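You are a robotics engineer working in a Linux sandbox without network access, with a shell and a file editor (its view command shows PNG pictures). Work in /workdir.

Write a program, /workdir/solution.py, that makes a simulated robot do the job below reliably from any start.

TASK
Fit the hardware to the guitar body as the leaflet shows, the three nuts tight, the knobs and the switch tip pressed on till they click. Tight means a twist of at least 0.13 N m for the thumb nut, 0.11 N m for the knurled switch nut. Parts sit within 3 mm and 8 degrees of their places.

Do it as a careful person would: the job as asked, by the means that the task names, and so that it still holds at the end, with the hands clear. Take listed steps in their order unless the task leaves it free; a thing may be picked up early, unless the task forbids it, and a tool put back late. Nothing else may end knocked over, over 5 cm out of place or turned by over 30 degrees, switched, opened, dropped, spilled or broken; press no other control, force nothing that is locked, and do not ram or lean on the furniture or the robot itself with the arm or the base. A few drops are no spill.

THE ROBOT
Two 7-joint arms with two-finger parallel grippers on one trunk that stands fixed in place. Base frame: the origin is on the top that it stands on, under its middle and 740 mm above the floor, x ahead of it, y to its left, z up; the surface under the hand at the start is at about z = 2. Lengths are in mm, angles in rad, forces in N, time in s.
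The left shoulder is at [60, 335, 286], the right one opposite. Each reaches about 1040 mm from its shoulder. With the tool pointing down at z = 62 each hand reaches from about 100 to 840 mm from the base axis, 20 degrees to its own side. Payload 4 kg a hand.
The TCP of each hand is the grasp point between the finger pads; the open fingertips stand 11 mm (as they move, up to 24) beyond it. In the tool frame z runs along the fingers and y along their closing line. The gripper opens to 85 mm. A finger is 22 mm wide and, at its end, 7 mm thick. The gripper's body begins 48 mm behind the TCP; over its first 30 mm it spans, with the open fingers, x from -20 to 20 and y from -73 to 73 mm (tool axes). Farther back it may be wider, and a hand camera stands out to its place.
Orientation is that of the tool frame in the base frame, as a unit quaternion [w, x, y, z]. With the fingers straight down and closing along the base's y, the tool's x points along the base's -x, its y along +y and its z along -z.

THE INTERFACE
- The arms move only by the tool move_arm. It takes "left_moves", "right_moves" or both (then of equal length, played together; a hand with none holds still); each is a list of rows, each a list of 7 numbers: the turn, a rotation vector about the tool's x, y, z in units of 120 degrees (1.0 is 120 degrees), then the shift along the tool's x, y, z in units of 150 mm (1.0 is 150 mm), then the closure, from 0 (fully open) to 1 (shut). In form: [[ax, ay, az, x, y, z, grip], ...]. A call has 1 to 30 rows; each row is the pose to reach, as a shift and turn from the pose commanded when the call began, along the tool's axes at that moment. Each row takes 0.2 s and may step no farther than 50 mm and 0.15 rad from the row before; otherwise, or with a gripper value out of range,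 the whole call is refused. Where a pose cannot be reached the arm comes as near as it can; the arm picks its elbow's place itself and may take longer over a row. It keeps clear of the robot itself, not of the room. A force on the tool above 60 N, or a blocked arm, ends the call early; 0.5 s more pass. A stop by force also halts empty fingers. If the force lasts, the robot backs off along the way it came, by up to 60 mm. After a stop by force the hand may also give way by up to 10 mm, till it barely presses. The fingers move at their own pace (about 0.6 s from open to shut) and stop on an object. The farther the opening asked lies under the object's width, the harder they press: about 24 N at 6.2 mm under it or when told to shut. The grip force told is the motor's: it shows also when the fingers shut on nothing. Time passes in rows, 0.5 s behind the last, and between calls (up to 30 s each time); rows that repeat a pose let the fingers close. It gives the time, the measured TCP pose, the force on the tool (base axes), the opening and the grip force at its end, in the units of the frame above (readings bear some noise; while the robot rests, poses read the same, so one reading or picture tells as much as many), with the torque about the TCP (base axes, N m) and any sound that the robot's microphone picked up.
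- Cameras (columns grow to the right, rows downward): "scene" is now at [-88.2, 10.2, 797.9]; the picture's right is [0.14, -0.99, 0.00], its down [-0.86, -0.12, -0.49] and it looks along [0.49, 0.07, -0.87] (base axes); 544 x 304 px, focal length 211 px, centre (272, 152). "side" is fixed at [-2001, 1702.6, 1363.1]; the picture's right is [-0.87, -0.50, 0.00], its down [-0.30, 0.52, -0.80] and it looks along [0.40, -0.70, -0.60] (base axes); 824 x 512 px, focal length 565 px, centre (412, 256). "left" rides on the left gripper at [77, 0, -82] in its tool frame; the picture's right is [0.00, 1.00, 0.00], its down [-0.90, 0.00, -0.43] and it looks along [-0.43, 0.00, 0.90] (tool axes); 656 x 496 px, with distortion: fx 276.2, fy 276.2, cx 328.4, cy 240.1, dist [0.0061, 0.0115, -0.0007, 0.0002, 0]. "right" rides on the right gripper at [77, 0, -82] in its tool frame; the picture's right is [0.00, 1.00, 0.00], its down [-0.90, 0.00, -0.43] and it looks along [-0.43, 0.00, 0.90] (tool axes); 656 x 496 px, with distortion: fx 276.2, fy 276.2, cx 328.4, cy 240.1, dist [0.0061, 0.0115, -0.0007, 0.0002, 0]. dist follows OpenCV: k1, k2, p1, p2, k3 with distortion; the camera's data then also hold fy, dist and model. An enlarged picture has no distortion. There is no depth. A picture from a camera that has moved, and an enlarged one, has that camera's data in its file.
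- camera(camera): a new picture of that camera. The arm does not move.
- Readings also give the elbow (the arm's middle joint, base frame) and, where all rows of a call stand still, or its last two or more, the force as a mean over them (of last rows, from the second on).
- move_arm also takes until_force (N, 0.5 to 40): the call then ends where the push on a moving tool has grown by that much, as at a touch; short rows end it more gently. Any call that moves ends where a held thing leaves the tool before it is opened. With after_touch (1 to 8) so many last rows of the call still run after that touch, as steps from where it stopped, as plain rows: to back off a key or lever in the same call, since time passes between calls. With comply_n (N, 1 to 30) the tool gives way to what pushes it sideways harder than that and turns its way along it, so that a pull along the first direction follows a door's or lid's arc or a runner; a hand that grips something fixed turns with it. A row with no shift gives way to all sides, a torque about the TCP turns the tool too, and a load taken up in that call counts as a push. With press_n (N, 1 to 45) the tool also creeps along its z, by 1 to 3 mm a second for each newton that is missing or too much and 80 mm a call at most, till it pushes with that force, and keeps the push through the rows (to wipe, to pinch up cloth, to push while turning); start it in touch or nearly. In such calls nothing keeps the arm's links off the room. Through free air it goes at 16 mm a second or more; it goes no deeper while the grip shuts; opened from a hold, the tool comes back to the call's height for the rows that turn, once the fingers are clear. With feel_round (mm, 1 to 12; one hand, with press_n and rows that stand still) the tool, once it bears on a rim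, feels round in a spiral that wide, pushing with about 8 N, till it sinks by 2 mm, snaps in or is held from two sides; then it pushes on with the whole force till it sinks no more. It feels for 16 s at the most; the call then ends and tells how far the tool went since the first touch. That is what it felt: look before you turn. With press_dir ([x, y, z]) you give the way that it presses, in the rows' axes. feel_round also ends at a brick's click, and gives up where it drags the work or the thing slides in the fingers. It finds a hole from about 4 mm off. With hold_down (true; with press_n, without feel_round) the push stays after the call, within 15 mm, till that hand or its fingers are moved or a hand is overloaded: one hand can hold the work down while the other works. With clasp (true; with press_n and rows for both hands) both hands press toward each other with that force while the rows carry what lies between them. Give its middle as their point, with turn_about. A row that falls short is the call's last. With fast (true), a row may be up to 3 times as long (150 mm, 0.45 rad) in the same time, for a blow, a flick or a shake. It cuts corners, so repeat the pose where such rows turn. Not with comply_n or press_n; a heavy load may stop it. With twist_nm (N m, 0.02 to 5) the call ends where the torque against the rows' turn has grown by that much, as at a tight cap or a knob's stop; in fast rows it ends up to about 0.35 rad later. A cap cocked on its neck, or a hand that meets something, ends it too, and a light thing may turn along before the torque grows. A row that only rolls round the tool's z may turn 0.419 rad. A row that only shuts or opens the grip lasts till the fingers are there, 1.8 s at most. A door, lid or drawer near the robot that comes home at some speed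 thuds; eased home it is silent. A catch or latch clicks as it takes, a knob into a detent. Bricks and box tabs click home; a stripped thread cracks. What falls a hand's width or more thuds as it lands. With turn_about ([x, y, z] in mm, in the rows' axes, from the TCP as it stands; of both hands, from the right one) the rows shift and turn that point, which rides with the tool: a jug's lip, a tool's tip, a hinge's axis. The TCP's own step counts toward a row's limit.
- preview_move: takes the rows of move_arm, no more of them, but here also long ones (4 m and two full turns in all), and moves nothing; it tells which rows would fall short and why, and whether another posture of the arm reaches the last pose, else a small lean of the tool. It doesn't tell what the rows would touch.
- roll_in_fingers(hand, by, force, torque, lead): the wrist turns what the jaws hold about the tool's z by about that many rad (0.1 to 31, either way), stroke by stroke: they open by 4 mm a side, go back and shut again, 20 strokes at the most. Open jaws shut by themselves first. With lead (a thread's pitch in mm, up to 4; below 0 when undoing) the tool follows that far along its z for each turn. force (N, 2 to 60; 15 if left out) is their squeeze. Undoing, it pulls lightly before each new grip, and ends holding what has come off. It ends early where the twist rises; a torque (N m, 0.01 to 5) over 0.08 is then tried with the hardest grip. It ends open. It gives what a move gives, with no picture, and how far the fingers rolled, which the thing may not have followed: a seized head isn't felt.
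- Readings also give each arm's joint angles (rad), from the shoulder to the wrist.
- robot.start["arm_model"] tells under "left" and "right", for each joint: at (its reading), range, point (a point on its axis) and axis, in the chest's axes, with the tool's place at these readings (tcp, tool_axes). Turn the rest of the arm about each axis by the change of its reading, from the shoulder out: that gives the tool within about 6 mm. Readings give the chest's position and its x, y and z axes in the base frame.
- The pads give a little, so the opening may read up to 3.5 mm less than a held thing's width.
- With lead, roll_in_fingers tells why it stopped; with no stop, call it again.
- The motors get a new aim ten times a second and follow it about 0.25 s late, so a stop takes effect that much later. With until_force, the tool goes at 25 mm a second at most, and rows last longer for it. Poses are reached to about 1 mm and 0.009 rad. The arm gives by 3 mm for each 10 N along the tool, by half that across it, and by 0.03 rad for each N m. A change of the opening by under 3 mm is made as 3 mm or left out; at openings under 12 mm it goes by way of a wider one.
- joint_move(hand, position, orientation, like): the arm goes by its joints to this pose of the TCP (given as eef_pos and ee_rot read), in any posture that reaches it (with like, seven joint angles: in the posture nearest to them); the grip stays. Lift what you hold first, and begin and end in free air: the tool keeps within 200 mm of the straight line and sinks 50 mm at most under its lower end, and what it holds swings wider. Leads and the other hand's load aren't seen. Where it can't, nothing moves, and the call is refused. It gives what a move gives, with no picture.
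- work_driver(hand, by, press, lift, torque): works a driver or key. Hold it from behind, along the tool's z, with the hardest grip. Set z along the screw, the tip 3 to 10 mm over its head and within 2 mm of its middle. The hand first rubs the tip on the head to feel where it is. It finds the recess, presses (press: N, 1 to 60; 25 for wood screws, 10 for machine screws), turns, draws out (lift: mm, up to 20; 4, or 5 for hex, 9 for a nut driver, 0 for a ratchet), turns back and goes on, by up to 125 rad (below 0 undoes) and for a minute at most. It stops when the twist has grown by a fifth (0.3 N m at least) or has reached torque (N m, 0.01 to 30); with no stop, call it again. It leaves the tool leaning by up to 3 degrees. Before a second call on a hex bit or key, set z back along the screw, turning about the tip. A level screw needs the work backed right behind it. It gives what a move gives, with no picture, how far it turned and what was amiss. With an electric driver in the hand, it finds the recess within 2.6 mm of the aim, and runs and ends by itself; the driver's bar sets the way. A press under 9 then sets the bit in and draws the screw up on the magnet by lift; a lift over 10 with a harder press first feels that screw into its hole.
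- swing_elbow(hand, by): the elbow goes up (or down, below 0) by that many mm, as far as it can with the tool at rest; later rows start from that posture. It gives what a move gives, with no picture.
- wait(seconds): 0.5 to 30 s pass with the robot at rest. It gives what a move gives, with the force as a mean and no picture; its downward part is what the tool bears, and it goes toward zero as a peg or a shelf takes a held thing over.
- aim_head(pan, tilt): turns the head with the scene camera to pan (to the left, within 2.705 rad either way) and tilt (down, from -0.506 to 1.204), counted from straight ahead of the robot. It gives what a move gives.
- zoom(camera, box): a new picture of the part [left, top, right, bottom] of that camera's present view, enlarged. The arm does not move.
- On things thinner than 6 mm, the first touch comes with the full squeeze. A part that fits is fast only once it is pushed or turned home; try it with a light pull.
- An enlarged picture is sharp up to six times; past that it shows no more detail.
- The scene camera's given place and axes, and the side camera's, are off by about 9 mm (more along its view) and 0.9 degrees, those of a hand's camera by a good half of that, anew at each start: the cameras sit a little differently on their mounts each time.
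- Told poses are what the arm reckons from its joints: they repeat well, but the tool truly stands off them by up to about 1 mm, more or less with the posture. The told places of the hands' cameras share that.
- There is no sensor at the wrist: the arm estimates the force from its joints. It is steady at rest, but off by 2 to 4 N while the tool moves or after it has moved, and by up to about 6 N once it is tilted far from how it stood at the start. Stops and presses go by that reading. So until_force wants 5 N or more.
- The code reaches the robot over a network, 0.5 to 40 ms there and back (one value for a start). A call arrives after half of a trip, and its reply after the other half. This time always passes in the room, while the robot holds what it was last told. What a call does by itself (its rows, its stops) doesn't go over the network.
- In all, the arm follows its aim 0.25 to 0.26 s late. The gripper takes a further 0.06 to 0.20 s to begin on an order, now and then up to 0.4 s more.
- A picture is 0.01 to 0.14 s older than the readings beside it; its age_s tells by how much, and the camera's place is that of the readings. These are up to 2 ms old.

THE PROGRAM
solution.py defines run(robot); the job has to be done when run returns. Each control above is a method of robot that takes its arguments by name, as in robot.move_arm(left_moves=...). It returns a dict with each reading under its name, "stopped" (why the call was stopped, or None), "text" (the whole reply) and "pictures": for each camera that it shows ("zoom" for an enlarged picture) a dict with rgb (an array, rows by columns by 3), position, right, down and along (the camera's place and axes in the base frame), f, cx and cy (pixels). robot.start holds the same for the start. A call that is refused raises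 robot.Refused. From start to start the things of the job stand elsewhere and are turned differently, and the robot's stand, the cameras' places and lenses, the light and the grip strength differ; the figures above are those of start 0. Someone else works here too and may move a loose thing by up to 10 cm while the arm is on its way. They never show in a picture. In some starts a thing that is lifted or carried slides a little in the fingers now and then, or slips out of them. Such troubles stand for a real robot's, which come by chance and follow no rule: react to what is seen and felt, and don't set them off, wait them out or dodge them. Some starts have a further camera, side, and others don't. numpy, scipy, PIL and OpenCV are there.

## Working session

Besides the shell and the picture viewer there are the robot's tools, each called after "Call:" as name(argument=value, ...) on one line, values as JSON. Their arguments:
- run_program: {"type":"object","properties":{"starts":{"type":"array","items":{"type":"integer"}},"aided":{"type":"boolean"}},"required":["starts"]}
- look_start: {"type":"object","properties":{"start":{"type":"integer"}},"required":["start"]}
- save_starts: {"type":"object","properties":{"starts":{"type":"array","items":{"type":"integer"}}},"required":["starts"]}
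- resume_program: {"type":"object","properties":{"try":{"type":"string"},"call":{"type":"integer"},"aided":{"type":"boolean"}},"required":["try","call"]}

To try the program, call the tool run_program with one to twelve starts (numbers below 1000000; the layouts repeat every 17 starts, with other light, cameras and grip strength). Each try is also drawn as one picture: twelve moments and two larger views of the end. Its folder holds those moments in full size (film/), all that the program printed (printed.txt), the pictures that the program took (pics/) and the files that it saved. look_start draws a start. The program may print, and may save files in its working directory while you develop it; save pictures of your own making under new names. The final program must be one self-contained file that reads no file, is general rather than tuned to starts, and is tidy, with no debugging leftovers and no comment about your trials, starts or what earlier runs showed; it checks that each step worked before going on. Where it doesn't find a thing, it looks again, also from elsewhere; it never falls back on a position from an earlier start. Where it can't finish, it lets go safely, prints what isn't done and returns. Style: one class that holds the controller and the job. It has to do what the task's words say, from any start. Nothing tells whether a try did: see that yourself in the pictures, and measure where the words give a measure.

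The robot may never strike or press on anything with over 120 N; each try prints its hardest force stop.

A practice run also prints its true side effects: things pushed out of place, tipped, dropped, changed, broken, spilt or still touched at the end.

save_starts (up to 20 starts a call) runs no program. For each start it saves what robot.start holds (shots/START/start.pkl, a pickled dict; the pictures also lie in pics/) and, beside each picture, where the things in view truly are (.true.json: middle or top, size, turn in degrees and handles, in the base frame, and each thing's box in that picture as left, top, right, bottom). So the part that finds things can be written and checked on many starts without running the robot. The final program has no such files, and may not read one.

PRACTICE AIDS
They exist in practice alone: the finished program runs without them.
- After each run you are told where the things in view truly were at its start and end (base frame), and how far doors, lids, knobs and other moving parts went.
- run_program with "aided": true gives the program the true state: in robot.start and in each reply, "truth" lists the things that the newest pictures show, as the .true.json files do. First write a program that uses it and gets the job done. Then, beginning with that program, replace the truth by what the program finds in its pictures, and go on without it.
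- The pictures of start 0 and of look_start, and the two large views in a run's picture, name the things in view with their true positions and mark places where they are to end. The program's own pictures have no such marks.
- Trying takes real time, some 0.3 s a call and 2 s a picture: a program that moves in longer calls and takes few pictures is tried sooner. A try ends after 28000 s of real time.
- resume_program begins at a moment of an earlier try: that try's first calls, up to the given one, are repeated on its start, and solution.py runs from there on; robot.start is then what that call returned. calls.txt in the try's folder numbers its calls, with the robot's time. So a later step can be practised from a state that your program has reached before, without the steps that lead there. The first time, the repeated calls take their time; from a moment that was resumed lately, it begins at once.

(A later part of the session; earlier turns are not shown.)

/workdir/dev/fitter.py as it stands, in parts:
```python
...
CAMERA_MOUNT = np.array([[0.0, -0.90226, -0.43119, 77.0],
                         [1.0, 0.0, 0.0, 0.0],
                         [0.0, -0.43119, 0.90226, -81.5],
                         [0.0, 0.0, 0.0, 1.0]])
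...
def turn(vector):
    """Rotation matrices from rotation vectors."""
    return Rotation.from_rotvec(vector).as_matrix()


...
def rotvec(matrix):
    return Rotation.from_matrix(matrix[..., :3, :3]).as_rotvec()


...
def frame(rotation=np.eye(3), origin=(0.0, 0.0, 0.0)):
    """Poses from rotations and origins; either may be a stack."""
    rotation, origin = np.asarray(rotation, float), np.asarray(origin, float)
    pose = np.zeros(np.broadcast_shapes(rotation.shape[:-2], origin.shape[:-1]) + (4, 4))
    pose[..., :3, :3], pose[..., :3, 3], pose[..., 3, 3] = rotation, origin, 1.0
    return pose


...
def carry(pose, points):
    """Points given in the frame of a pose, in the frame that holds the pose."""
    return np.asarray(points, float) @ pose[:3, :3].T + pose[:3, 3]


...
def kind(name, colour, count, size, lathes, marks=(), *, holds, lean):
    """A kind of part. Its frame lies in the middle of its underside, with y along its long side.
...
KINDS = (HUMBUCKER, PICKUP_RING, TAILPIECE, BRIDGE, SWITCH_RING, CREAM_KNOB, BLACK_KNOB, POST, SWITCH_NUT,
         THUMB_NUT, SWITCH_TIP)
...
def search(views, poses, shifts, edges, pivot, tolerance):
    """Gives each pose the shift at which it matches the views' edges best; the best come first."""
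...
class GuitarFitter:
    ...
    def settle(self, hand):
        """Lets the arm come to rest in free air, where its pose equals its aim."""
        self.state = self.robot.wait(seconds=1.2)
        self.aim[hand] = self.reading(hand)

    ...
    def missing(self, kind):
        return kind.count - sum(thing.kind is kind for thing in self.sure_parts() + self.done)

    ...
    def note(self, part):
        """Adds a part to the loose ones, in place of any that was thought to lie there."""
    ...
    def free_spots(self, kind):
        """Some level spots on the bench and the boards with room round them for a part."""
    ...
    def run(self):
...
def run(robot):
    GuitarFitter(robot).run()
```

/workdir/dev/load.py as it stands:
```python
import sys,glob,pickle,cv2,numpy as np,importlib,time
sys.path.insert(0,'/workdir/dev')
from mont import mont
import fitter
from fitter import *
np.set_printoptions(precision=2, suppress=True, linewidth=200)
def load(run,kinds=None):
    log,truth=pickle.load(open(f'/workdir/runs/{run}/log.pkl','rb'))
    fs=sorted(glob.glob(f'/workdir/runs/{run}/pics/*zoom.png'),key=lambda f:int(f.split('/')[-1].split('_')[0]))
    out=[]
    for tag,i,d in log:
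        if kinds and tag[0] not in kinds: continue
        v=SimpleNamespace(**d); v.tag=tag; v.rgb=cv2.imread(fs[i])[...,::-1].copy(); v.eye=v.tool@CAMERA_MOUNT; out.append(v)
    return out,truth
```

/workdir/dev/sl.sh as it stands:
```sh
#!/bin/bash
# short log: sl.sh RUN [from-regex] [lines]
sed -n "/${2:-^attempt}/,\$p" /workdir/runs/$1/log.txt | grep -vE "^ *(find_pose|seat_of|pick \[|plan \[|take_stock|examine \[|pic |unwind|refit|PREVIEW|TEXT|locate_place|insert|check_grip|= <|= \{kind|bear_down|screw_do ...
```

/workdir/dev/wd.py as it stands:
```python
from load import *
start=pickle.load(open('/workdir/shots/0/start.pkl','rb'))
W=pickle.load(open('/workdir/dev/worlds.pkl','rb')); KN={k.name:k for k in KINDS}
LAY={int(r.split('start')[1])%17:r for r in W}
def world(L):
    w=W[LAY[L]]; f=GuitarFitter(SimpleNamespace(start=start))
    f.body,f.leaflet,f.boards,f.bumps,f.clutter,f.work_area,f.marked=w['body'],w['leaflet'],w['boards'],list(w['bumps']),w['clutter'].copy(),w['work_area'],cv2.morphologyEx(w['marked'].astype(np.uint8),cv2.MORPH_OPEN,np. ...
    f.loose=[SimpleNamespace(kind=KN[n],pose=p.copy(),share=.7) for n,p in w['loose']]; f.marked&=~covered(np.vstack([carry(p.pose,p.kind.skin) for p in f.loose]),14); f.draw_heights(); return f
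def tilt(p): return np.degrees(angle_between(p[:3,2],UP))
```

```bash
cd /workdir/dev; cat > mock.py <<'E'
from wd import *
import fitter
class Refused(Exception): pass
class Mock:
    Refused=Refused
    def __init__(s): s.start=start; s.st=dict(start); s.rng=np.random.default_rng(1); s.n=0
    def pose(s,h):
        w,x,y,z=s.st[h+'_ee_rot']; return frame(Rotation.from_quat([x,y,z,w]).as_matrix(),s.st[h+'_eef_pos'])
    def out(s,**k): s.st={**s.st,'stopped':None,'text':'','heard':'',**k}; return s.st
    def move_arm(s,**k):
        h='left' if 'left_moves' in k else 'right'; R=np.array(k[h+'_moves']); assert len(R)<=30; s.n+=len(R)
        P=frame(turn(R[:,:3]*np.radians(120)),R[:,3:6]*150); D=np.linalg.inv(np.r_[[np.eye(4)],P[:-1]])@P
        assert np.linalg.norm(D[:,:3,3],axis=1).max()<50 and np.linalg.norm(rotvec(D),axis=1).max()<.15
        p=s.pose(h)@P[-1]; x,y,z,w=Rotation.from_matrix(p[:3,:3]).as_quat(); wd=85*(1-R[-1,6])
        if wd==0: wd=getattr(s,'w',0)
        return s.out(**{h+'_eef_pos':list(p[:3,3]),h+'_ee_rot':[w,x,y,z],h+'_grip_width':wd},heard='snap' if k.get('until_force',0)>30 and s.rng.random()<.6 else '')
    def preview_move(s,**k): return dict(text='')
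    def wait(s,**k): return s.out()
    def joint_move(s,**k): return s.out()
    def roll_in_fingers(s,**k): return s.out(stopped='the twist at the wrist rose to the torque asked for' if s.rng.random()<.6 else 'nothing')
f=world(int(sys.argv[1])); m=f.robot=Mock(); f.prepare=lambda:True
f.look=lambda h,p,r:SimpleNamespace(tool=f.aim[h],eye=f.aim[h]@CAMERA_MOUNT)
S=lambda k,p:SimpleNamespace(kind=k,pose=p,share=.8,merit=-p[2,3])
fitter.refit=lambda v,k,p,*a:S(k,p); fitter.search=lambda v,p,*a:p; fitter.fit=lambda v,p,*a:p; fitter.edge_support=lambda *a:(1,1)
from tp4 import settle
_pick=f.pick
def pick(p): m.w=p.width; print('pick',p.part.kind.name,p.hand,p.direct,m.n); _pick(p)
f.pick=pick; _lg=f.let_go
def lg(h,o):
    if f.held[h]: m.last=f.aim[h]@np.linalg.inv(f.held[h].grip)
    _lg(h,o)
f.let_go=lg; _dr=f.drag
def dr(p): m.last=p.pose; m.drag=True; print('drag'); _dr(p)
f.drag=dr
def ex(pt,k,d=14):
    p=settle(k,m.last); p[:2,3]+=pt[:2]-carry(p,k.middle)[:2]; return f.note(S(k,p))
f.examine=ex
for k in KINDS:
    while f.missing(k)>0: f.note(S(k,frame(origin=[p for p in f.free_spots(k) if p[0]>120][0])))
f.run()
E
export OMP_NUM_THREADS=1 OPENBLAS_NUM_THREADS=1; time python3 mock.py 7 2>&1 | tail -40
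```

```text
pick humbucker right True 0
pick humbucker left True 317
pick pickup ring right True 798
pick pickup ring right False 1279
pick pickup ring right True 1406
pick switch ring right True 1574
pick bridge post right True 1675
pick bridge post left True 1801
drag
pick tailpiece left True 2136
pick bridge left True 2508
pick knurled switch nut right False 2968
pick knurled switch nut right True 3178
pick thumb nut left True 3435
thumb nut: it is not home yet
pick thumb nut right False 3894
pick thumb nut left True 4120
thumb nut: it is not home yet
pick switch tip right False 4395
pick switch tip left True 4567
pick cream tone knob right True 4877
cream tone knob: it is not home yet
pick cream tone knob left True 5182
pick black volume knob right True 5607
pick black volume knob left True 5919
black volume knob: it is not home yet
All parts are fitted.
real	0m49.177s
user	0m43.075s
sys	0m5.322s
```

Call:
run_program(starts=[340,341,342,343,344,345,346,347,351,352,354,356], aided=true)

```text
start 340: the program ran to its end; ended at 793 s after 319 calls; force stops 0; side effects: none; picture: runs/015_start340/film.png
truly, at the start (base frame, mm): guitar body middle [365.0, 7.0, 37.0], turned -90.0 degrees; humbucker middle [565.0, -281.0, 13.0], turned 40.0 degrees; pickup ring middle [361.0, -260.0, 22.0], turned -179.0 degrees; humbucker middle [208.0, -295.0, 26.0], turned 55.0 degrees; pickup ring middle [446.0, -422.0, 15.0], turned 22.0 degrees; bridge post middle [362.0, 259.0, 20.0], turned -51.0 degrees; bridge middle [164.0, 357.0, 7.0], turned -163.0 degrees; tailpiece middle [282.0, 469.0, 7.0], turned 136.0 degrees; switch ring middle [483.0, -279.0, 27.0], turned -90.0 degrees; black volume knob middle [293.0, 346.0, 27.0], turned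 -16.0 degrees; cream tone knob middle [565.0, 312.0, 9.0], turned 156.0 degrees; black volume knob middle [413.0, 245.0, 10.0], turned 122.0 degrees; cream tone knob middle [253.0, 335.0, 27.0], turned 21.0 degrees; switch tip middle [452.0, -235.0, 6.0], turned 78.0 degrees; knob board middle [375.0, 335.0, 9.0], turned -90.0 degrees; guitar leaflet middle [634.0, 10.0, 133.0], turned -90.0 degrees
truly, at the end (base frame, mm): guitar body middle [364.0, 6.0, 37.0], turned -90.0 degrees; humbucker middle [365.0, 24.0, 45.0], turned 90.0 degrees; pickup ring middle [361.0, -260.0, 22.0], turned -179.0 degrees; humbucker middle [208.0, -295.0, 26.0], turned 55.0 degrees; pickup ring middle [446.0, -422.0, 15.0], turned 22.0 degrees; bridge post middle [362.0, 259.0, 20.0], turned -51.0 degrees; bridge middle [164.0, 357.0, 7.0], turned -163.0 degrees; tailpiece middle [282.0, 469.0, 7.0], turned 136.0 degrees; switch ring middle [483.0, -279.0, 27.0], turned -90.0 degrees; black volume knob middle [293.0, 346.0, 27.0], turned -16.0 degrees; cream tone knob middle [565.0, 312.0, 9.0], turned 156.0 degrees; black volume knob middle [413.0, 245.0, 10.0], turned 122.0 degrees; cream tone knob middle [253.0, 335.0, 27.0], turned 21.0 degrees; guitar leaflet middle [634.0, 10.0, 133.0], turned -90.0 degrees; knob board middle [375.0, 335.0, 9.0], turned -90.0 degrees; valve shield middle [287.0, 616.0, 56.0], turned -90.0 degrees
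, in brief
    if isinstance(x,(list,tuple)): return '['+' '.join(brief(v) for v in x[:13])+']'
                                              ~~~~~~~~^^^^^^^^^^^^^^^^^^^^^^^^^^
  File "solution.py", line 1793, in <genexpr>
    if isinstance(x,(list,tuple)): return '['+' '.join(brief(v) for v in x[:13])+']'
                                                       ~~~~~^^^
  File "solution.py", line 1791, in brief
    if hasattr(x,'home'): return f"step{[s is x for s in STEPS].index(True)}"
                                        ~~~~~~~~~~~~~~~~~~~~~~~~~~~~~^^^^^^
ValueError: True is not in list

start 341: the simulator could not run this start; take another

start 342: the program ran to its end; ended at 596 s after 241 calls; force stops 0; side effects: none; picture: runs/015_start342/film.png
truly, at the start (base frame, mm): guitar body middle [364.0, 7.0, 37.0], turned -90.0 degrees; humbucker middle [573.0, -393.0, 13.0], turned 163.0 degrees; pickup ring middle [394.0, -315.0, 22.0], turned 46.0 degrees; bridge post middle [546.0, 440.0, 16.0], turned 68.0 degrees; humbucker middle [153.0, -198.0, 13.0], turned 97.0 degrees; pickup ring middle [389.0, -426.0, 14.0], turned 143.0 degrees; bridge post middle [596.0, 260.0, 16.0], turned -37.0 degrees; bridge middle [337.0, 457.0, 7.0], turned 98.0 degrees; tailpiece middle [533.0, 289.0, 21.0], turned 31.0 degrees; switch ring middle [503.0, -276.0, 27.0], turned -89.0 degrees; thumb nut middle [459.0, 417.0, 6.0], turned -31.0 degrees; cream tone knob middle [204.0, 396.0, 9.0], turned -17.0 degrees; cream tone knob middle [311.0, 330.0, 27.0], turned -84.0 degrees; knurled switch nut middle [603.0, -265.0, 4.0], turned -37.0 degrees; switch tip middle [280.0, -406.0, 6.0], turned -63.0 degrees; pickup board middle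 [396.0, -313.0, 16.0], turned -89.0 degrees
truly, at the end (base frame, mm): guitar body middle [364.0, 7.0, 37.0], turned -90.0 degrees; humbucker middle [573.0, -393.0, 13.0], turned 163.0 degrees; pickup ring middle [394.0, -315.0, 22.0], turned 46.0 degrees; bridge post middle [546.0, 440.0, 16.0], turned 68.0 degrees; humbucker middle [365.0, 24.0, 45.0], turned 90.0 degrees; pickup ring middle [389.0, -426.0, 14.0], turned 143.0 degrees; bridge post middle [596.0, 260.0, 16.0], turned -37.0 degrees; bridge middle [337.0, 457.0, 7.0], turned 98.0 degrees; tailpiece middle [533.0, 289.0, 21.0], turned 31.0 degrees; switch ring middle [503.0, -276.0, 27.0], turned -89.0 degrees; thumb nut middle [459.0, 417.0, 6.0], turned -31.0 degrees; cream tone knob middle [311.0, 330.0, 27.0], turned -84.0 degrees; knurled switch nut middle [603.0, -265.0, 4.0], turned -37.0 degrees; switch tip middle [280.0, -406.0, 6.0], turned -63.0 degrees; guitar leaflet middle [634.0, -8.0, 133.0], turned -89.0 degrees; knob board middle [375.0, 335.0, 9.0], turned -90.0 degrees
, in brief
    if isinstance(x,(list,tuple)): return '['+' '.join(brief(v) for v in x[:13])+']'
                                              ~~~~~~~~^^^^^^^^^^^^^^^^^^^^^^^^^^
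  File "solution.py", line 1793, in <genexpr>
    if isinstance(x,(list,tuple)): return '['+' '.join(brief(v) for v in x[:13])+']'
                                                       ~~~~~^^^
  File "solution.py", line 1791, in brief
    if hasattr(x,'home'): return f"step{[s is x for s in STEPS].index(True)}"
                                        ~~~~~~~~~~~~~~~~~~~~~~~~~~~~~^^^^^^
ValueError: True is not in list

start 343: the program ran to its end; ended at 1056 s after 406 calls; force stops 0; side effects: none; picture: runs/015_start343/film.png
truly, at the start (base frame, mm): guitar body middle [364.0, 107.0, 37.0], turned -90.0 degrees; humbucker middle [149.0, -103.0, 13.0], turned -43.0 degrees; pickup ring middle [341.0, -285.0, 20.0], turned -2.0 degrees; humbucker middle [230.0, -297.0, 24.0], turned -170.0 degrees; pickup ring middle [531.0, -287.0, 13.0], turned 129.0 degrees; bridge post middle [417.0, 511.0, 20.0], turned -78.0 degrees; bridge middle [219.0, 348.0, 7.0], turned 97.0 degrees; tailpiece middle [413.0, 384.0, 25.0], turned -5.0 degrees; switch ring middle [487.0, -177.0, 27.0], turned -93.0 degrees; black volume knob middle [155.0, 500.0, 9.0], turned -164.0 degrees; cream tone knob middle [404.0, 472.0, 27.0], turned 25.0 degrees; thumb nut middle [326.0, 372.0, 24.0], turned -48.0 degrees; black volume knob middle [251.0, 522.0, 9.0], turned 142.0 degrees; cream tone knob middle [353.0, 524.0, 9.0], turned 178.0 degrees; knurled switch nut middle [455.0, -337.0, 4.0], turned 179.0 degrees; switch tip middle [389.0, -322.0, 6.0], turned 55.0 degrees
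truly, at the end (base frame, mm): guitar body middle [364.0, 107.0, 37.0], turned -90.0 degrees; humbucker middle [365.0, 124.0, 45.0], turned 90.0 degrees; pickup ring middle [341.0, -285.0, 20.0], turned -2.0 degrees; humbucker middle [230.0, -297.0, 24.0], turned -170.0 degrees; pickup ring middle [531.0, -287.0, 13.0], turned 129.0 degrees; bridge post middle [417.0, 512.0, 20.0], turned -78.0 degrees; bridge middle [219.0, 348.0, 7.0], turned 97.0 degrees; tailpiece middle [472.0, 435.0, 25.0], turned -11.0 degrees; switch ring middle [487.0, -177.0, 27.0], turned -93.0 degrees; black volume knob middle [155.0, 500.0, 9.0], turned -164.0 degrees; cream tone knob middle [404.0, 472.0, 27.0], turned 25.0 degrees; thumb nut middle [326.0, 372.0, 24.0], turned -48.0 degrees; black volume knob middle [251.0, 522.0, 9.0], turned 142.0 degrees; cream tone knob middle [353.0, 524.0, 9.0], turned 178.0 degrees; knurled switch nut middle [455.0, -337.0, 4.0], turned 179.0 degrees; guitar leaflet middle [637.0, 125.0, 133.0], turned -90.0 degrees
, in brief
    if isinstance(x,(list,tuple)): return '['+' '.join(brief(v) for v in x[:13])+']'
                                              ~~~~~~~~^^^^^^^^^^^^^^^^^^^^^^^^^^
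  File "solution.py", line 1793, in <genexpr>
    if isinstance(x,(list,tuple)): return '['+' '.join(brief(v) for v in x[:13])+']'
                                                       ~~~~~^^^
  File "solution.py", line 1791, in brief
    if hasattr(x,'home'): return f"step{[s is x for s in STEPS].index(True)}"
                                        ~~~~~~~~~~~~~~~~~~~~~~~~~~~~~^^^^^^
ValueError: True is not in list

start 344: the simulator could not run this start; take another

start 345: the program ran to its end; ended at 702 s after 271 calls; force stops 0; side effects: none; picture: runs/015_start345/film.png
truly, at the start (base frame, mm): guitar body middle [337.0, 51.0, 37.0], turned -87.0 degrees; humbucker middle [380.0, -312.0, 31.0], turned -175.0 degrees; pickup ring middle [594.0, -343.0, 4.0], turned 144.0 degrees; bridge post middle [554.0, 397.0, 16.0], turned -169.0 degrees; humbucker middle [259.0, -352.0, 26.0], turned -23.0 degrees; pickup ring middle [483.0, -361.0, 16.0], turned 170.0 degrees; bridge middle [443.0, 308.0, 7.0], turned 89.0 degrees; tailpiece middle [449.0, 467.0, 10.0], turned -90.0 degrees; switch ring middle [483.0, -229.0, 27.0], turned -90.0 degrees; black volume knob middle [435.0, 386.0, 9.0], turned -56.0 degrees; cream tone knob middle [385.0, 504.0, 9.0], turned 97.0 degrees; black volume knob middle [315.0, 369.0, 27.0], turned 95.0 degrees; cream tone knob middle [347.0, 426.0, 27.0], turned 107.0 degrees; knurled switch nut middle [426.0, -377.0, 4.0], turned 32.0 degrees; switch tip middle [216.0, -223.0, 6.0], turned -13.0 degrees; guitar leaflet middle [634.0, 62.0, 133.0], turned -91.0 degrees
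truly, at the end (base frame, mm): guitar body middle [337.0, 51.0, 37.0], turned -87.0 degrees; humbucker middle [337.0, 68.0, 45.0], turned -87.0 degrees; pickup ring middle [594.0, -343.0, 4.0], turned 144.0 degrees; bridge post middle [554.0, 397.0, 16.0], turned -169.0 degrees; humbucker middle [259.0, -352.0, 26.0], turned -23.0 degrees; pickup ring middle [483.0, -361.0, 16.0], turned 170.0 degrees; bridge middle [443.0, 308.0, 7.0], turned 89.0 degrees; tailpiece middle [449.0, 467.0, 10.0], turned -90.0 degrees; switch ring middle [483.0, -229.0, 27.0], turned -90.0 degrees; black volume knob middle [435.0, 386.0, 9.0], turned -56.0 degrees; cream tone knob middle [385.0, 504.0, 9.0], turned 97.0 degrees; black volume knob middle [315.0, 369.0, 27.0], turned 95.0 degrees; cream tone knob middle [347.0, 426.0, 27.0], turned 107.0 degrees; knurled switch nut middle [426.0, -377.0, 4.0], turned 32.0 degrees; switch tip middle [216.0, -223.0, 6.0], turned -13.0 degrees; guitar leaflet middle [634.0, 62.0, 133.0], turned -91.0 degrees
humbucker: the fingers met something on the way to it
, in brief
    if isinstance(x,(list,tuple)): return '['+' '.join(brief(v) for v in x[:13])+']'
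                                              ~~~~~~~~^^^^^^^^^^^^^^^^^^^^^^^^^^
  File "solution.py", line 1793, in <genexpr>
    if isinstance(x,(list,tuple)): return '['+' '.join(brief(v) for v in x[:13])+']'
                                                       ~~~~~^^^
  File "solution.py", line 1791, in brief
    if hasattr(x,'home'): return f"step{[s is x for s in STEPS].index(True)}"
                                        ~~~~~~~~~~~~~~~~~~~~~~~~~~~~~^^^^^^
ValueError: True is not in list

start 346: the program ran to its end; ended at 702 s after 260 calls; force stops 0; side effects: none; picture: runs/015_start346/film.png
truly, at the start (base frame, mm): guitar body middle [347.0, 104.0, 37.0], turned -91.0 degrees; humbucker middle [600.0, -143.0, 13.0], turned -90.0 degrees; pickup ring middle [115.0, -210.0, 16.0], turned 165.0 degrees; bridge post middle [609.0, 373.0, 16.0], turned 19.0 degrees; humbucker middle [195.0, -225.0, 31.0], turned 2.0 degrees; pickup ring middle [474.0, -268.0, 4.0], turned 93.0 degrees; bridge post middle [657.0, 411.0, 16.0], turned 12.0 degrees; bridge middle [310.0, 527.0, 17.0], turned 64.0 degrees; tailpiece middle [533.0, 347.0, 11.0], turned -90.0 degrees; switch ring middle [388.0, -212.0, 27.0], turned -93.0 degrees; thumb nut middle [368.0, 351.0, 6.0], turned -76.0 degrees; black volume knob middle [377.0, 571.0, 9.0], turned 171.0 degrees; cream tone knob middle [403.0, 422.0, 27.0], turned -161.0 degrees; thumb nut middle [495.0, 430.0, 24.0], turned 124.0 degrees; cream tone knob middle [253.0, 383.0, 27.0], turned 150.0 degrees; knurled switch nut middle [542.0, -162.0, 4.0], turned -173.0 degrees
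truly, at the end (base frame, mm): guitar body middle [347.0, 104.0, 37.0], turned -91.0 degrees; humbucker middle [600.0, -143.0, 13.0], turned -90.0 degrees; pickup ring middle [115.0, -210.0, 16.0], turned 165.0 degrees; bridge post middle [609.0, 373.0, 16.0], turned 19.0 degrees; humbucker middle [348.0, 122.0, 45.0], turned 90.0 degrees; pickup ring middle [474.0, -268.0, 4.0], turned 93.0 degrees; bridge post middle [657.0, 411.0, 16.0], turned 12.0 degrees; bridge middle [310.0, 527.0, 17.0], turned 64.0 degrees; tailpiece middle [533.0, 347.0, 11.0], turned -90.0 degrees; switch ring middle [388.0, -212.0, 27.0], turned -93.0 degrees; thumb nut middle [368.0, 351.0, 6.0], turned -76.0 degrees; black volume knob middle [377.0, 571.0, 9.0], turned 171.0 degrees; cream tone knob middle [403.0, 422.0, 27.0], turned -161.0 degrees; thumb nut middle [495.0, 430.0, 24.0], turned 124.0 degrees; cream tone knob middle [253.0, 383.0, 27.0], turned 150.0 degrees; knurled switch nut middle [542.0, -162.0, 4.0], turned -173.0 degrees
, in brief
    if isinstance(x,(list,tuple)): return '['+' '.join(brief(v) for v in x[:13])+']'
                                              ~~~~~~~~^^^^^^^^^^^^^^^^^^^^^^^^^^
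  File "solution.py", line 1793, in <genexpr>
    if isinstance(x,(list,tuple)): return '['+' '.join(brief(v) for v in x[:13])+']'
                                                       ~~~~~^^^
  File "solution.py", line 1791, in brief
    if hasattr(x,'home'): return f"step{[s is x for s in STEPS].index(True)}"
                                        ~~~~~~~~~~~~~~~~~~~~~~~~~~~~~^^^^^^
ValueError: True is not in list

start 347: the program ran to its end; ended at 677 s after 256 calls; force stops 0; side effects: none; picture: runs/015_start347/film.png
truly, at the start (base frame, mm): guitar body middle [365.0, 7.0, 37.0], turned -90.0 degrees; humbucker middle [562.0, -300.0, 13.0], turned 158.0 degrees; pickup ring middle [549.0, -433.0, 4.0], turned -92.0 degrees; humbucker middle [178.0, -265.0, 13.0], turned 135.0 degrees; pickup ring middle [312.0, -418.0, 4.0], turned 98.0 degrees; bridge post middle [301.0, 471.0, 16.0], turned 22.0 degrees; bridge middle [339.0, 337.0, 25.0], turned -82.0 degrees; tailpiece middle [460.0, 416.0, 7.0], turned 90.0 degrees; switch ring middle [483.0, -279.0, 27.0], turned -90.0 degrees; black volume knob middle [573.0, 295.0, 9.0], turned -42.0 degrees; cream tone knob middle [262.0, 343.0, 27.0], turned -75.0 degrees; thumb nut middle [528.0, 369.0, 24.0], turned -160.0 degrees; black volume knob middle [167.0, 117.0, 9.0], turned 72.0 degrees; cream tone knob middle [154.0, 354.0, 9.0], turned 148.0 degrees; knurled switch nut middle [428.0, -394.0, 9.0], turned -178.0 degrees; switch tip middle [510.0, -215.0, 8.0], turned 40.0 degrees
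truly, at the end (base frame, mm): guitar body middle [365.0, 6.0, 37.0], turned -90.0 degrees; humbucker middle [562.0, -300.0, 13.0], turned 158.0 degrees; pickup ring middle [549.0, -433.0, 4.0], turned -92.0 degrees; humbucker middle [365.0, 24.0, 45.0], turned 90.0 degrees; pickup ring middle [312.0, -418.0, 4.0], turned 98.0 degrees; bridge post middle [301.0, 471.0, 16.0], turned 22.0 degrees; bridge middle [339.0, 337.0, 25.0], turned -82.0 degrees; tailpiece middle [460.0, 416.0, 7.0], turned 90.0 degrees; switch ring middle [483.0, -279.0, 27.0], turned -90.0 degrees; black volume knob middle [573.0, 295.0, 9.0], turned -42.0 degrees; cream tone knob middle [262.0, 343.0, 27.0], turned -75.0 degrees; thumb nut middle [528.0, 369.0, 24.0], turned -160.0 degrees; black volume knob middle [167.0, 117.0, 9.0], turned 72.0 degrees; cream tone knob middle [154.0, 354.0, 9.0], turned 148.0 degrees; knurled switch nut middle [428.0, -394.0, 9.0], turned -178.0 degrees; switch tip middle [510.0, -215.0, 8.0], turned 40.0 degrees
, in brief
    if isinstance(x,(list,tuple)): return '['+' '.join(brief(v) for v in x[:13])+']'
                                              ~~~~~~~~^^^^^^^^^^^^^^^^^^^^^^^^^^
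  File "solution.py", line 1793, in <genexpr>
    if isinstance(x,(list,tuple)): return '['+' '.join(brief(v) for v in x[:13])+']'
                                                       ~~~~~^^^
  File "solution.py", line 1791, in brief
    if hasattr(x,'home'): return f"step{[s is x for s in STEPS].index(True)}"
                                        ~~~~~~~~~~~~~~~~~~~~~~~~~~~~~^^^^^^
ValueError: True is not in list

start 351: the simulator could not run this start; take another

start 352: the program ran to its end; ended at 707 s after 273 calls; force stops 0; side effects: none; picture: runs/015_start352/film.png
truly, at the start (base frame, mm): guitar body middle [364.0, 7.0, 37.0], turned -90.0 degrees; humbucker middle [375.0, -386.0, 31.0], turned -61.0 degrees; pickup ring middle [461.0, -316.0, 22.0], turned -103.0 degrees; bridge post middle [159.0, 222.0, 16.0], turned 101.0 degrees; humbucker middle [175.0, -252.0, 13.0], turned -169.0 degrees; pickup ring middle [561.0, -507.0, 4.0], turned 23.0 degrees; bridge post middle [261.0, 448.0, 16.0], turned -25.0 degrees; bridge middle [590.0, 303.0, 7.0], turned 114.0 degrees; tailpiece middle [470.0, 293.0, 25.0], turned -46.0 degrees; switch ring middle [558.0, -342.0, 27.0], turned -103.0 degrees; thumb nut middle [400.0, 243.0, 7.0], turned 133.0 degrees; black volume knob middle [441.0, 458.0, 9.0], turned -121.0 degrees; cream tone knob middle [207.0, 411.0, 9.0], turned -170.0 degrees; thumb nut middle [267.0, 241.0, 7.0], turned 9.0 degrees; black volume knob middle [197.0, 309.0, 9.0], turned -86.0 degrees; cream tone knob middle [307.0, 461.0, 11.0], turned 2.0 degrees
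truly, at the end (base frame, mm): guitar body middle [364.0, 7.0, 37.0], turned -90.0 degrees; humbucker middle [375.0, -386.0, 31.0], turned -61.0 degrees; pickup ring middle [461.0, -316.0, 22.0], turned -103.0 degrees; humbucker middle [365.0, 24.0, 45.0], turned -90.0 degrees; pickup ring middle [561.0, -507.0, 4.0], turned 23.0 degrees; bridge post middle [261.0, 448.0, 16.0], turned -25.0 degrees; bridge middle [590.0, 303.0, 7.0], turned 114.0 degrees; tailpiece middle [470.0, 293.0, 25.0], turned -46.0 degrees; switch ring middle [558.0, -342.0, 27.0], turned -103.0 degrees; thumb nut middle [400.0, 243.0, 7.0], turned 133.0 degrees; black volume knob middle [441.0, 458.0, 9.0], turned -121.0 degrees; cream tone knob middle [207.0, 411.0, 9.0], turned -170.0 degrees; thumb nut middle [267.0, 241.0, 7.0], turned 9.0 degrees; black volume knob middle [197.0, 309.0, 9.0], turned -86.0 degrees; cream tone knob middle [307.0, 461.0, 11.0], turned 2.0 degrees; knurled switch nut middle [189.0, -410.0, 4.0], turned 59.0 degrees
, in brief
    if isinstance(x,(list,tuple)): return '['+' '.join(brief(v) for v in x[:13])+']'
                                              ~~~~~~~~^^^^^^^^^^^^^^^^^^^^^^^^^^
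  File "solution.py", line 1793, in <genexpr>
    if isinstance(x,(list,tuple)): return '['+' '.join(brief(v) for v in x[:13])+']'
                                                       ~~~~~^^^
  File "solution.py", line 1791, in brief
    if hasattr(x,'home'): return f"step{[s is x for s in STEPS].index(True)}"
                                        ~~~~~~~~~~~~~~~~~~~~~~~~~~~~~^^^^^^
ValueError: True is not in list

start 354: the program ran to its end; ended at 773 s after 321 calls; force stops 0; side effects: none; picture: runs/015_start354/film.png
truly, at the start (base frame, mm): guitar body middle [220.0, -594.0, 37.0], turned 178.0 degrees; humbucker middle [553.0, -1002.0, 13.0], turned 136.0 degrees; pickup ring middle [164.0, -864.0, 4.0], turned -154.0 degrees; humbucker middle [406.0, -841.0, 31.0], turned 71.0 degrees; pickup ring middle [229.0, -1042.0, 4.0], turned -73.0 degrees; bridge middle [291.0, -346.0, 21.0], turned -56.0 degrees; tailpiece middle [440.0, -138.0, 10.0], turned -106.0 degrees; switch ring middle [489.0, -857.0, 27.0], turned -88.0 degrees; thumb nut middle [166.0, -384.0, 6.0], turned 109.0 degrees; black volume knob middle [435.0, -269.0, 27.0], turned 27.0 degrees; cream tone knob middle [466.0, -356.0, 10.0], turned 65.0 degrees; thumb nut middle [393.0, -246.0, 24.0], turned 101.0 degrees; black volume knob middle [381.0, -301.0, 27.0], turned -110.0 degrees; cream tone knob middle [550.0, -252.0, 9.0], turned -112.0 degrees; knurled switch nut middle [326.0, -835.0, 22.0], turned -122.0 degrees; switch tip middle [340.0, -868.0, 24.0], turned 161.0 degrees
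truly, at the end (base frame, mm): guitar body middle [220.0, -594.0, 37.0], turned 178.0 degrees; humbucker middle [238.0, -595.0, 45.0], turned -2.0 degrees; pickup ring middle [164.0, -864.0, 4.0], turned -154.0 degrees; bridge post middle [194.0, -276.0, 16.0], turned 116.0 degrees; humbucker middle [382.0, -914.0, 31.0], turned 74.0 degrees; pickup ring middle [229.0, -1042.0, 4.0], turned -73.0 degrees; bridge post middle [191.0, -131.0, 16.0], turned -78.0 degrees; bridge middle [291.0, -346.0, 21.0], turned -56.0 degrees; tailpiece middle [440.0, -138.0, 10.0], turned -106.0 degrees; thumb nut middle [166.0, -384.0, 6.0], turned 109.0 degrees; black volume knob middle [435.0, -269.0, 27.0], turned 27.0 degrees; cream tone knob middle [466.0, -356.0, 10.0], turned 65.0 degrees; thumb nut middle [393.0, -246.0, 24.0], turned 101.0 degrees; black volume knob middle [381.0, -301.0, 27.0], turned -110.0 degrees; cream tone knob middle [550.0, -252.0, 9.0], turned -112.0 degrees; pickup board middle [382.0, -896.0, 16.0], turned -88.0 degrees
, in brief
    if isinstance(x,(list,tuple)): return '['+' '.join(brief(v) for v in x[:13])+']'
                                              ~~~~~~~~^^^^^^^^^^^^^^^^^^^^^^^^^^
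  File "solution.py", line 1793, in <genexpr>
    if isinstance(x,(list,tuple)): return '['+' '.join(brief(v) for v in x[:13])+']'
                                                       ~~~~~^^^
  File "solution.py", line 1791, in brief
    if hasattr(x,'home'): return f"step{[s is x for s in STEPS].index(True)}"
                                        ~~~~~~~~~~~~~~~~~~~~~~~~~~~~~^^^^^^
ValueError: True is not in list

start 356: the program ran to its end; ended at 706 s after 258 calls; force stops 0; side effects: none; picture: runs/015_start356/film.png
truly, at the start (base frame, mm): guitar body middle [365.0, -193.0, 37.0], turned -90.0 degrees; humbucker middle [291.0, -465.0, 31.0], turned -5.0 degrees; pickup ring middle [228.0, -634.0, 4.0], turned 91.0 degrees; bridge post middle [289.0, 46.0, 16.0], turned -24.0 degrees; humbucker middle [191.0, -558.0, 13.0], turned 15.0 degrees; pickup ring middle [388.0, -650.0, 4.0], turned -65.0 degrees; bridge middle [224.0, 253.0, 7.0], turned 109.0 degrees; tailpiece middle [165.0, 88.0, 7.0], turned 142.0 degrees; switch ring middle [483.0, -479.0, 27.0], turned -90.0 degrees; thumb nut middle [260.0, 110.0, 24.0], turned 9.0 degrees; black volume knob middle [498.0, 50.0, 9.0], turned 105.0 degrees; cream tone knob middle [355.0, 222.0, 9.0], turned 41.0 degrees; black volume knob middle [406.0, 234.0, 9.0], turned -118.0 degrees; cream tone knob middle [468.0, 109.0, 27.0], turned 148.0 degrees; knurled switch nut middle [547.0, -590.0, 4.0], turned 28.0 degrees; switch tip middle [602.0, -520.0, 6.0], turned -23.0 degrees
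truly, at the end (base frame, mm): guitar body middle [364.0, -193.0, 37.0], turned -90.0 degrees; humbucker middle [365.0, -176.0, 45.0], turned 90.0 degrees; pickup ring middle [228.0, -634.0, 4.0], turned 91.0 degrees; bridge post middle [289.0, 46.0, 16.0], turned -24.0 degrees; humbucker middle [191.0, -558.0, 13.0], turned 15.0 degrees; pickup ring middle [388.0, -650.0, 4.0], turned -65.0 degrees; bridge middle [224.0, 253.0, 7.0], turned 109.0 degrees; tailpiece middle [165.0, 88.0, 7.0], turned 142.0 degrees; switch ring middle [483.0, -479.0, 27.0], turned -90.0 degrees; thumb nut middle [260.0, 110.0, 24.0], turned 9.0 degrees; black volume knob middle [498.0, 50.0, 9.0], turned 105.0 degrees; cream tone knob middle [355.0, 222.0, 9.0], turned 41.0 degrees; thumb nut middle [154.0, -83.0, 6.0], turned -118.0 degrees; black volume knob middle [406.0, 234.0, 9.0], turned -118.0 degrees; cream tone knob middle [468.0, 109.0, 27.0], turned 148.0 degrees; knurled switch nut middle [547.0, -590.0, 4.0], turned 28.0 degrees
, in brief
    if isinstance(x,(list,tuple)): return '['+' '.join(brief(v) for v in x[:13])+']'
                                              ~~~~~~~~^^^^^^^^^^^^^^^^^^^^^^^^^^
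  File "solution.py", line 1793, in <genexpr>
    if isinstance(x,(list,tuple)): return '['+' '.join(brief(v) for v in x[:13])+']'
                                                       ~~~~~^^^
  File "solution.py", line 1791, in brief
    if hasattr(x,'home'): return f"step{[s is x for s in STEPS].index(True)}"
                                        ~~~~~~~~~~~~~~~~~~~~~~~~~~~~~^^^^^^
ValueError: True is not in list
```

```bash
cd /workdir/dev; sed -i "s/if hasattr(x,'home'): return/if hasattr(x,'depth'): return/" logged.py; cat > ex2.py <<'E'
import re,sys,glob,os,numpy as np
for run in sorted(glob.glob(f'/workdir/runs/{sys.argv[1]}_start*')):
    if not os.path.exists(run+'/log.txt'): continue
    out=[];nx=0;n=0
    for l in open(run+'/log.txt'):
        if l.startswith('attempt'): out.append(l.split()[3]); break
        if '!!' in l or 'FLY' in l: out.append(l.strip()[:60])
        m=re.search(r'examined (?:TRUE \[(.*?)\] yaw\S+ T(\d+) z\[.*?\])? est \[(.*?)\] (.*) ([\d.]+) z\[(.*)\]',l)
        if 'examined nothing' in l: nx+=1
        elif m:
            n+=1; e=np.array(m[3].split(),float); T=np.degrees(np.arccos(np.clip(float(m[6].split()[2]),-1,1)))
            d=np.linalg.norm(np.array(m[1].split(','),float)-e) if m[1] else -1
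            if d>3.5 or d<0 or float(m[5])<.56 or abs(T-int(m[2]))>10: out.append(f"[{m[4][:10]} {m[5]} d{d:.0f} T{T:.0f}/{m[2]} {e.round()}]")
    print(os.path.basename(run),'found',n,'misses',nx,' '.join(out))
E
python3 ex2.py 015; for s in 340 343 345 354; do ./sl.sh 015_start$s | grep -v "^ *File\|^ *[~^]\|^ *if \|^ *return\|^ *r=\|^ *try"| head -22; done
```

```text
015_start340 found 17 misses 8 FLY failed left <[ 147.65 -462.2    81.85] z[-0.29 -0.43 -0. FLY failed left <[ -68.55 -444.51  124.29] z[ 0.28 -0.56 -0. FLY failed left <[ -34.98 -452.7   115.99] z[ 0.29 -0.43 -0. [humbucker 0.46 d160 T180/20 [ 360. -245.   34.]] t740.6
015_start341 found 0 misses 0 
015_start342 found 17 misses 0 t559.3
015_start343 found 13 misses 24 t982.9
015_start344 found 0 misses 0 
015_start345 found 17 misses 1 [bridge 0.55 d1 T93/90 [444. 307.   7.]] t604.9
015_start346 found 17 misses 0 [bridge 0.55 d1 T18/25 [311. 528.  17.]] [switch tip 0.77 d-1 T88/None [ 505. -322.    6.]] t656.8
015_start347 found 17 misses 1 [knurled sw 0.55 d1 T89/90 [ 428. -395.    8.]] t638.1
015_start351 found 0 misses 0 
015_start352 found 17 misses 0 [knurled sw 0.77 d-1 T0/None [ 190. -409.    4.]] [switch tip 0.85 d-1 T87/None [ 182. -347.    5.]] t654.1
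015_start354 found 17 misses 8 [humbucker 0.46 d138 T180/0 [ 495. -839.    4.]] [knurled sw 0.71 d-1 T0/None [ 326. -835.   21.]] [switch tip 0.76 d-1 T88/None [ 339. -868.   22.]] t694.8
015_start356 found 17 misses 2 [bridge 0.53 d3 T91/90 [225. 251.   5.]] t660.0
attempt [step0] #295 t740.6 cpu196
 = {part={kind=humbucker pose=<[ 563.92 -280.66 -0.42] z[-0.01 -0.01 1. ] yaw39.59> share=0.914} hand=right width=38 pose=<[ 563.68 -280.87 37.12] z[ 0.01 0.01 -1. ] yaw-50.41> gap=6. direct=True cost=2.558}
 width 37.9 inhand <[ 0. -0. 37.54] z[ 0. 0. -1.] yaw-90.00>
 support body_edges.< 172/180=0.96
 infingers moved [0.09 0.05 0.15] rot [-0.26 -0.57 0.03] share 0.80
 inhand <[-0.04 0.11 37.69] z[ 0.01 -0. -1. ] yaw-89.98> TRUE [365.0,25.0,78.0] yaw90.0 T0 z[65.0,91.0] est [365.41 24.87 78.22]
Traceback (most recent call last):
ValueError: True is not in list

END done 0 t 793.2 cpu 197.56971802 calls 319 pics 85
attempt [step0] #377 t982.9 cpu300
 = {part={kind=humbucker pose=<[ 149.63 -102.38 0.09] z[ 0. -0. 1.] yaw136.96> share=0.9} hand=left width=38 pose=<[ 149.69 -102.4 37.63] z[-0. 0. -1.] yaw-133.04> gap=6. direct=True cost=2.224}
 width 38.1 inhand <[ 0. 0. 37.54] z[ 0. -0. -1.] yaw90.00>
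 support body_edges.< 169/181=0.94
 infingers moved [-0.24 0.03 -0.09] rot [-0.23 -0.33 0.02] share 0.81
 inhand <[-0.31 0.08 37.45] z[ 0.01 -0. -1. ] yaw90.02> TRUE [365.0,125.0,78.0] yaw90.0 T0 z[65.0,91.0] est [365.64 124.96 78.07]
Traceback (most recent call last):
ValueError: True is not in list

END done 0 t 1056.3 cpu 302.435197981 calls 406 pics 108
attempt [step0] #226 t604.9 cpu198
 = {part={kind=humbucker pose=<[ 381.91 -312.02 17.68] z[-0.06 -0. 1. ] yaw5.66> share=0.74} hand=right width=70 pose=<[ 380.12 -312.12 48.7 ] z[ 0.06 0. -1. ] yaw5.66> gap=6. direct=True cost=2.597}
 #235 move_arm right [8.] -> t635.2 [379.3,-311.8,54.2] F[-0.1,-1.6,3.4] w82.2 STOP=FORCE {}
 !! the fingers met something on the way to it
 !! the fingers met something on the way to it
attempt [step0] #236 t636.6 cpu199
 examined TRUE [343.0,-233.0,31.0] yaw-176.0 T0 z[18.0,44.0] est [ 342.48 -232.89 30.47] humbucker 0.82 z[0.04 0.01 1. ]
 = {part={kind=humbucker pose=<[ 342. -232.95 17.48] z[0.04 0.01 1. ] yaw4.20> share=0.816} hand=right width=70 pose=<[ 343.16 -232.79 48.54] z[-0.04 -0.01 -1. ] yaw4.20> gap=6. direct=True cost=2.382}
 width 70.0 inhand <[ 0. -0. 31.07] z[-0. -0. -1.] yaw-0.00>
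 support body_edges.< 175/183=0.95
 infingers moved [-0.58 -0.06 -0.72] rot [ 0.46 -0.93 0.01] share 0.66
 inhand <[-0.79 -0.16 30.35] z[ 0.02 0.01 -1. ] yaw0.00> TRUE [337.0,69.0,79.0] yaw-87.0 T1 z[66.0,93.0] est [337.37 67.67 78.13]
 #268 move_arm right [8.] -> t693.1 [336.5,68.9,75.7] F[0.5,-1.9,-0.2] w70.0 STOP=FORCE {}
 #269 move_arm right [10. [-0.018 -0.005 1.] 3] -> t697.8 [337.2,67.5,62.9] F[0.6,-1.3,-0.1] w70.0 STOP=it sank and bears again,or is held from two sides {went: [0.7,-1.6,-12.9]}
Traceback (most recent call last):
ValueError: True is not in list

END done 0 t 701.6 cpu 203.255670542 calls 271 pics 72
attempt [step0] #280 t694.8 cpu196
 = {part={kind=humbucker pose=<[ 552.7 -1002.09 -1.5 ] z[ 0. -0. 1.] yaw135.56> share=0.844} hand=right width=70 pose=<[ 548.58 -998.02 20.53] z[ 0.35 -0.35 -0.87] yaw-44.41> gap=6. direct=False cost=6.52}
 width 69.9 inhand <[-5.9 -0. 21.99] z[ 0.5 0. -0.87] yaw-180.00>
 examined TRUE [294.0,-904.0,31.0] yaw30.0 T0 z[18.0,44.0] est [ 293.29 -903.45 30.3 ] humbucker 0.89 z[-0.01 -0.01 1. ]
attempt [step0] #299 t731.8 cpu199
 = {part={kind=humbucker pose=<[ 293.38 -903.38 17.3 ] z[-0.01 -0.01 1. ] yaw30.09> share=0.891} hand=right width=38 pose=<[ 293.12 -903.58 54.84] z[ 0.01 0.01 -1. ] yaw-59.91> gap=6. direct=True cost=1.851}
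 width 38.0 inhand <[-0. -0. 37.54] z[-0. 0. -1.] yaw-90.00>
 support body_edges.< 152/182=0.84
 infingers moved [-0.15 0.09 -0.07] rot [-0.43 -0.98 0.31] share 0.81
 inhand <[-0.38 0.19 37.47] z[ 0.02 -0.01 -1. ] yaw-89.69> TRUE [237.0,-594.0,79.0] yaw-2.0 T1 z[66.0,92.0] est [ 236.46 -593.45 78.31]
Traceback (most recent call last):
ValueError: True is not in list

END done 0 t 772.8 cpu 199.80379025 calls 321 pics 90
```

```bash
cd /workdir/runs; for d in 015_start*; do echo $d $(ls $d | tr '\n' ' ') $(stat -c %y $d/solution.py 2>/dev/null | cut -c12-19) first $(ls -tr $d/pics/*.png 2>/dev/null | head -1 | xargs -r stat -c %y | cut -c12-19) last $(ls -t $d/pics/*.png 2>/dev/null| head -1 | xargs -r stat -c %y | cut -c12-19) film $(stat -c %y $d/film.png 2>/dev/null| cut -c12-19); done; for d in 014_start*; do echo $d first $(ls -tr $d/pics/*.png | head -1 | xargs stat -c %y | cut -c12-19) last $(ls -t $d/pics/*.png | head -1 | xargs stat -c %y | cut -c12-19) film $(stat -c %y $d/film.png | cut -c12-19); done; cat 015_start341/log.txt | head; nproc; uptime
```

```text
015_start340 calls.txt film film.png log.pkl log.txt pics printed.txt solution.py 22:29:40 first 00:00:00 last 00:00:00 film 00:00:00
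015_start341 log.txt pics printed.txt solution.py 22:29:11 first 00:00:00 last 00:00:00 film
015_start342 calls.txt film film.png log.pkl log.txt pics printed.txt solution.py 22:29:43 first 00:00:00 last 00:00:00 film 00:00:00
015_start343 calls.txt film film.png log.pkl log.txt pics printed.txt solution.py 22:29:10 first 00:00:00 last 00:00:00 film 00:00:00
015_start344 log.txt pics printed.txt solution.py 22:28:37 first 00:00:00 last 00:00:00 film
015_start345 calls.txt film film.png log.pkl log.txt pics printed.txt solution.py 22:28:35 first 00:00:00 last 00:00:00 film 00:00:00
015_start346 calls.txt film film.png log.pkl log.txt pics printed.txt solution.py 22:29:44 first 00:00:00 last 00:00:00 film 00:00:00
015_start347 calls.txt film film.png log.pkl log.txt pics printed.txt solution.py 22:29:08 first 00:00:00 last 00:00:00 film 00:00:00
015_start351 log.txt pics printed.txt solution.py 22:29:11 first 00:00:00 last 00:00:00 film
015_start352 calls.txt film film.png log.pkl log.txt pics printed.txt solution.py 22:29:40 first 00:00:00 last 00:00:00 film 00:00:00
015_start354 calls.txt film film.png log.pkl log.txt pics printed.txt solution.py 22:28:38 first 00:00:00 last 00:00:00 film 00:00:00
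015_start356 calls.txt film film.png log.pkl log.txt pics printed.txt solution.py 22:28:36 first 00:00:00 last 00:00:00 film 00:00:00
014_start1 first 00:00:00 last 00:00:00 film 00:00:00
014_start10 first 00:00:00 last 00:00:00 film 00:00:00
014_start2 first 00:00:00 last 00:00:00 film 00:00:00
014_start3 first 00:00:00 last 00:00:00 film 00:00:00
014_start4 first 00:00:00 last 00:00:00 film 00:00:00
014_start5 first 00:00:00 last 00:00:00 film 00:00:00
014_start6 first 00:00:00 last 00:00:00 film 00:00:00
014_start8 first 00:00:00 last 00:00:00 film 00:00:00
calibrate [left] #0 t0 cpu3
 #3 joint_move right [right [204.848 -766.733 340.] [-0. 0.811 -0.585 -0.] [-1.25 0.38 0 1.25 0 1.5 0]] -> t13.8 [205.0, -767.3, 339.5] F[-0.9, -0.5, 2.0] M[0.14, -0.16, 0.05] w85.2 STOP=None {}
 unwind [right -1.25] = None
 pic v0 left at [597. 439. 330.] tilt29 aimerr [-0.44  0.21 -0.32] q[-0.2  0.2 -0.   1.6  0.   0.8 -0. ]
 pic v1 left at [597. 439. 330.] tilt29 aimerr [0. 0. 0.] q[-0.2  0.2 -0.   1.6  0.   0.8 -0. ]
 pic v2 left at [597. 439. 330.] tilt29 aimerr [ 0.01  0.   -0.  ] q[-0.2  0.2 -0.   1.6  0.   0.8 -0. ]
 pic v3 left at [597. 439. 330.] tilt29 aimerr [0. 0. 0.] q[-0.2  0.2 -0.   1.6  0.   0.8 -0. ]
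 support GuitarFitter 129/135=0.95
 support GuitarFitter 129/135=0.95
  mount [-3.81  5.38 -3.6 ]
2
 23:13:01 up  5:53,  0 users,  load average: 0.12, 1.48, 7.63
```

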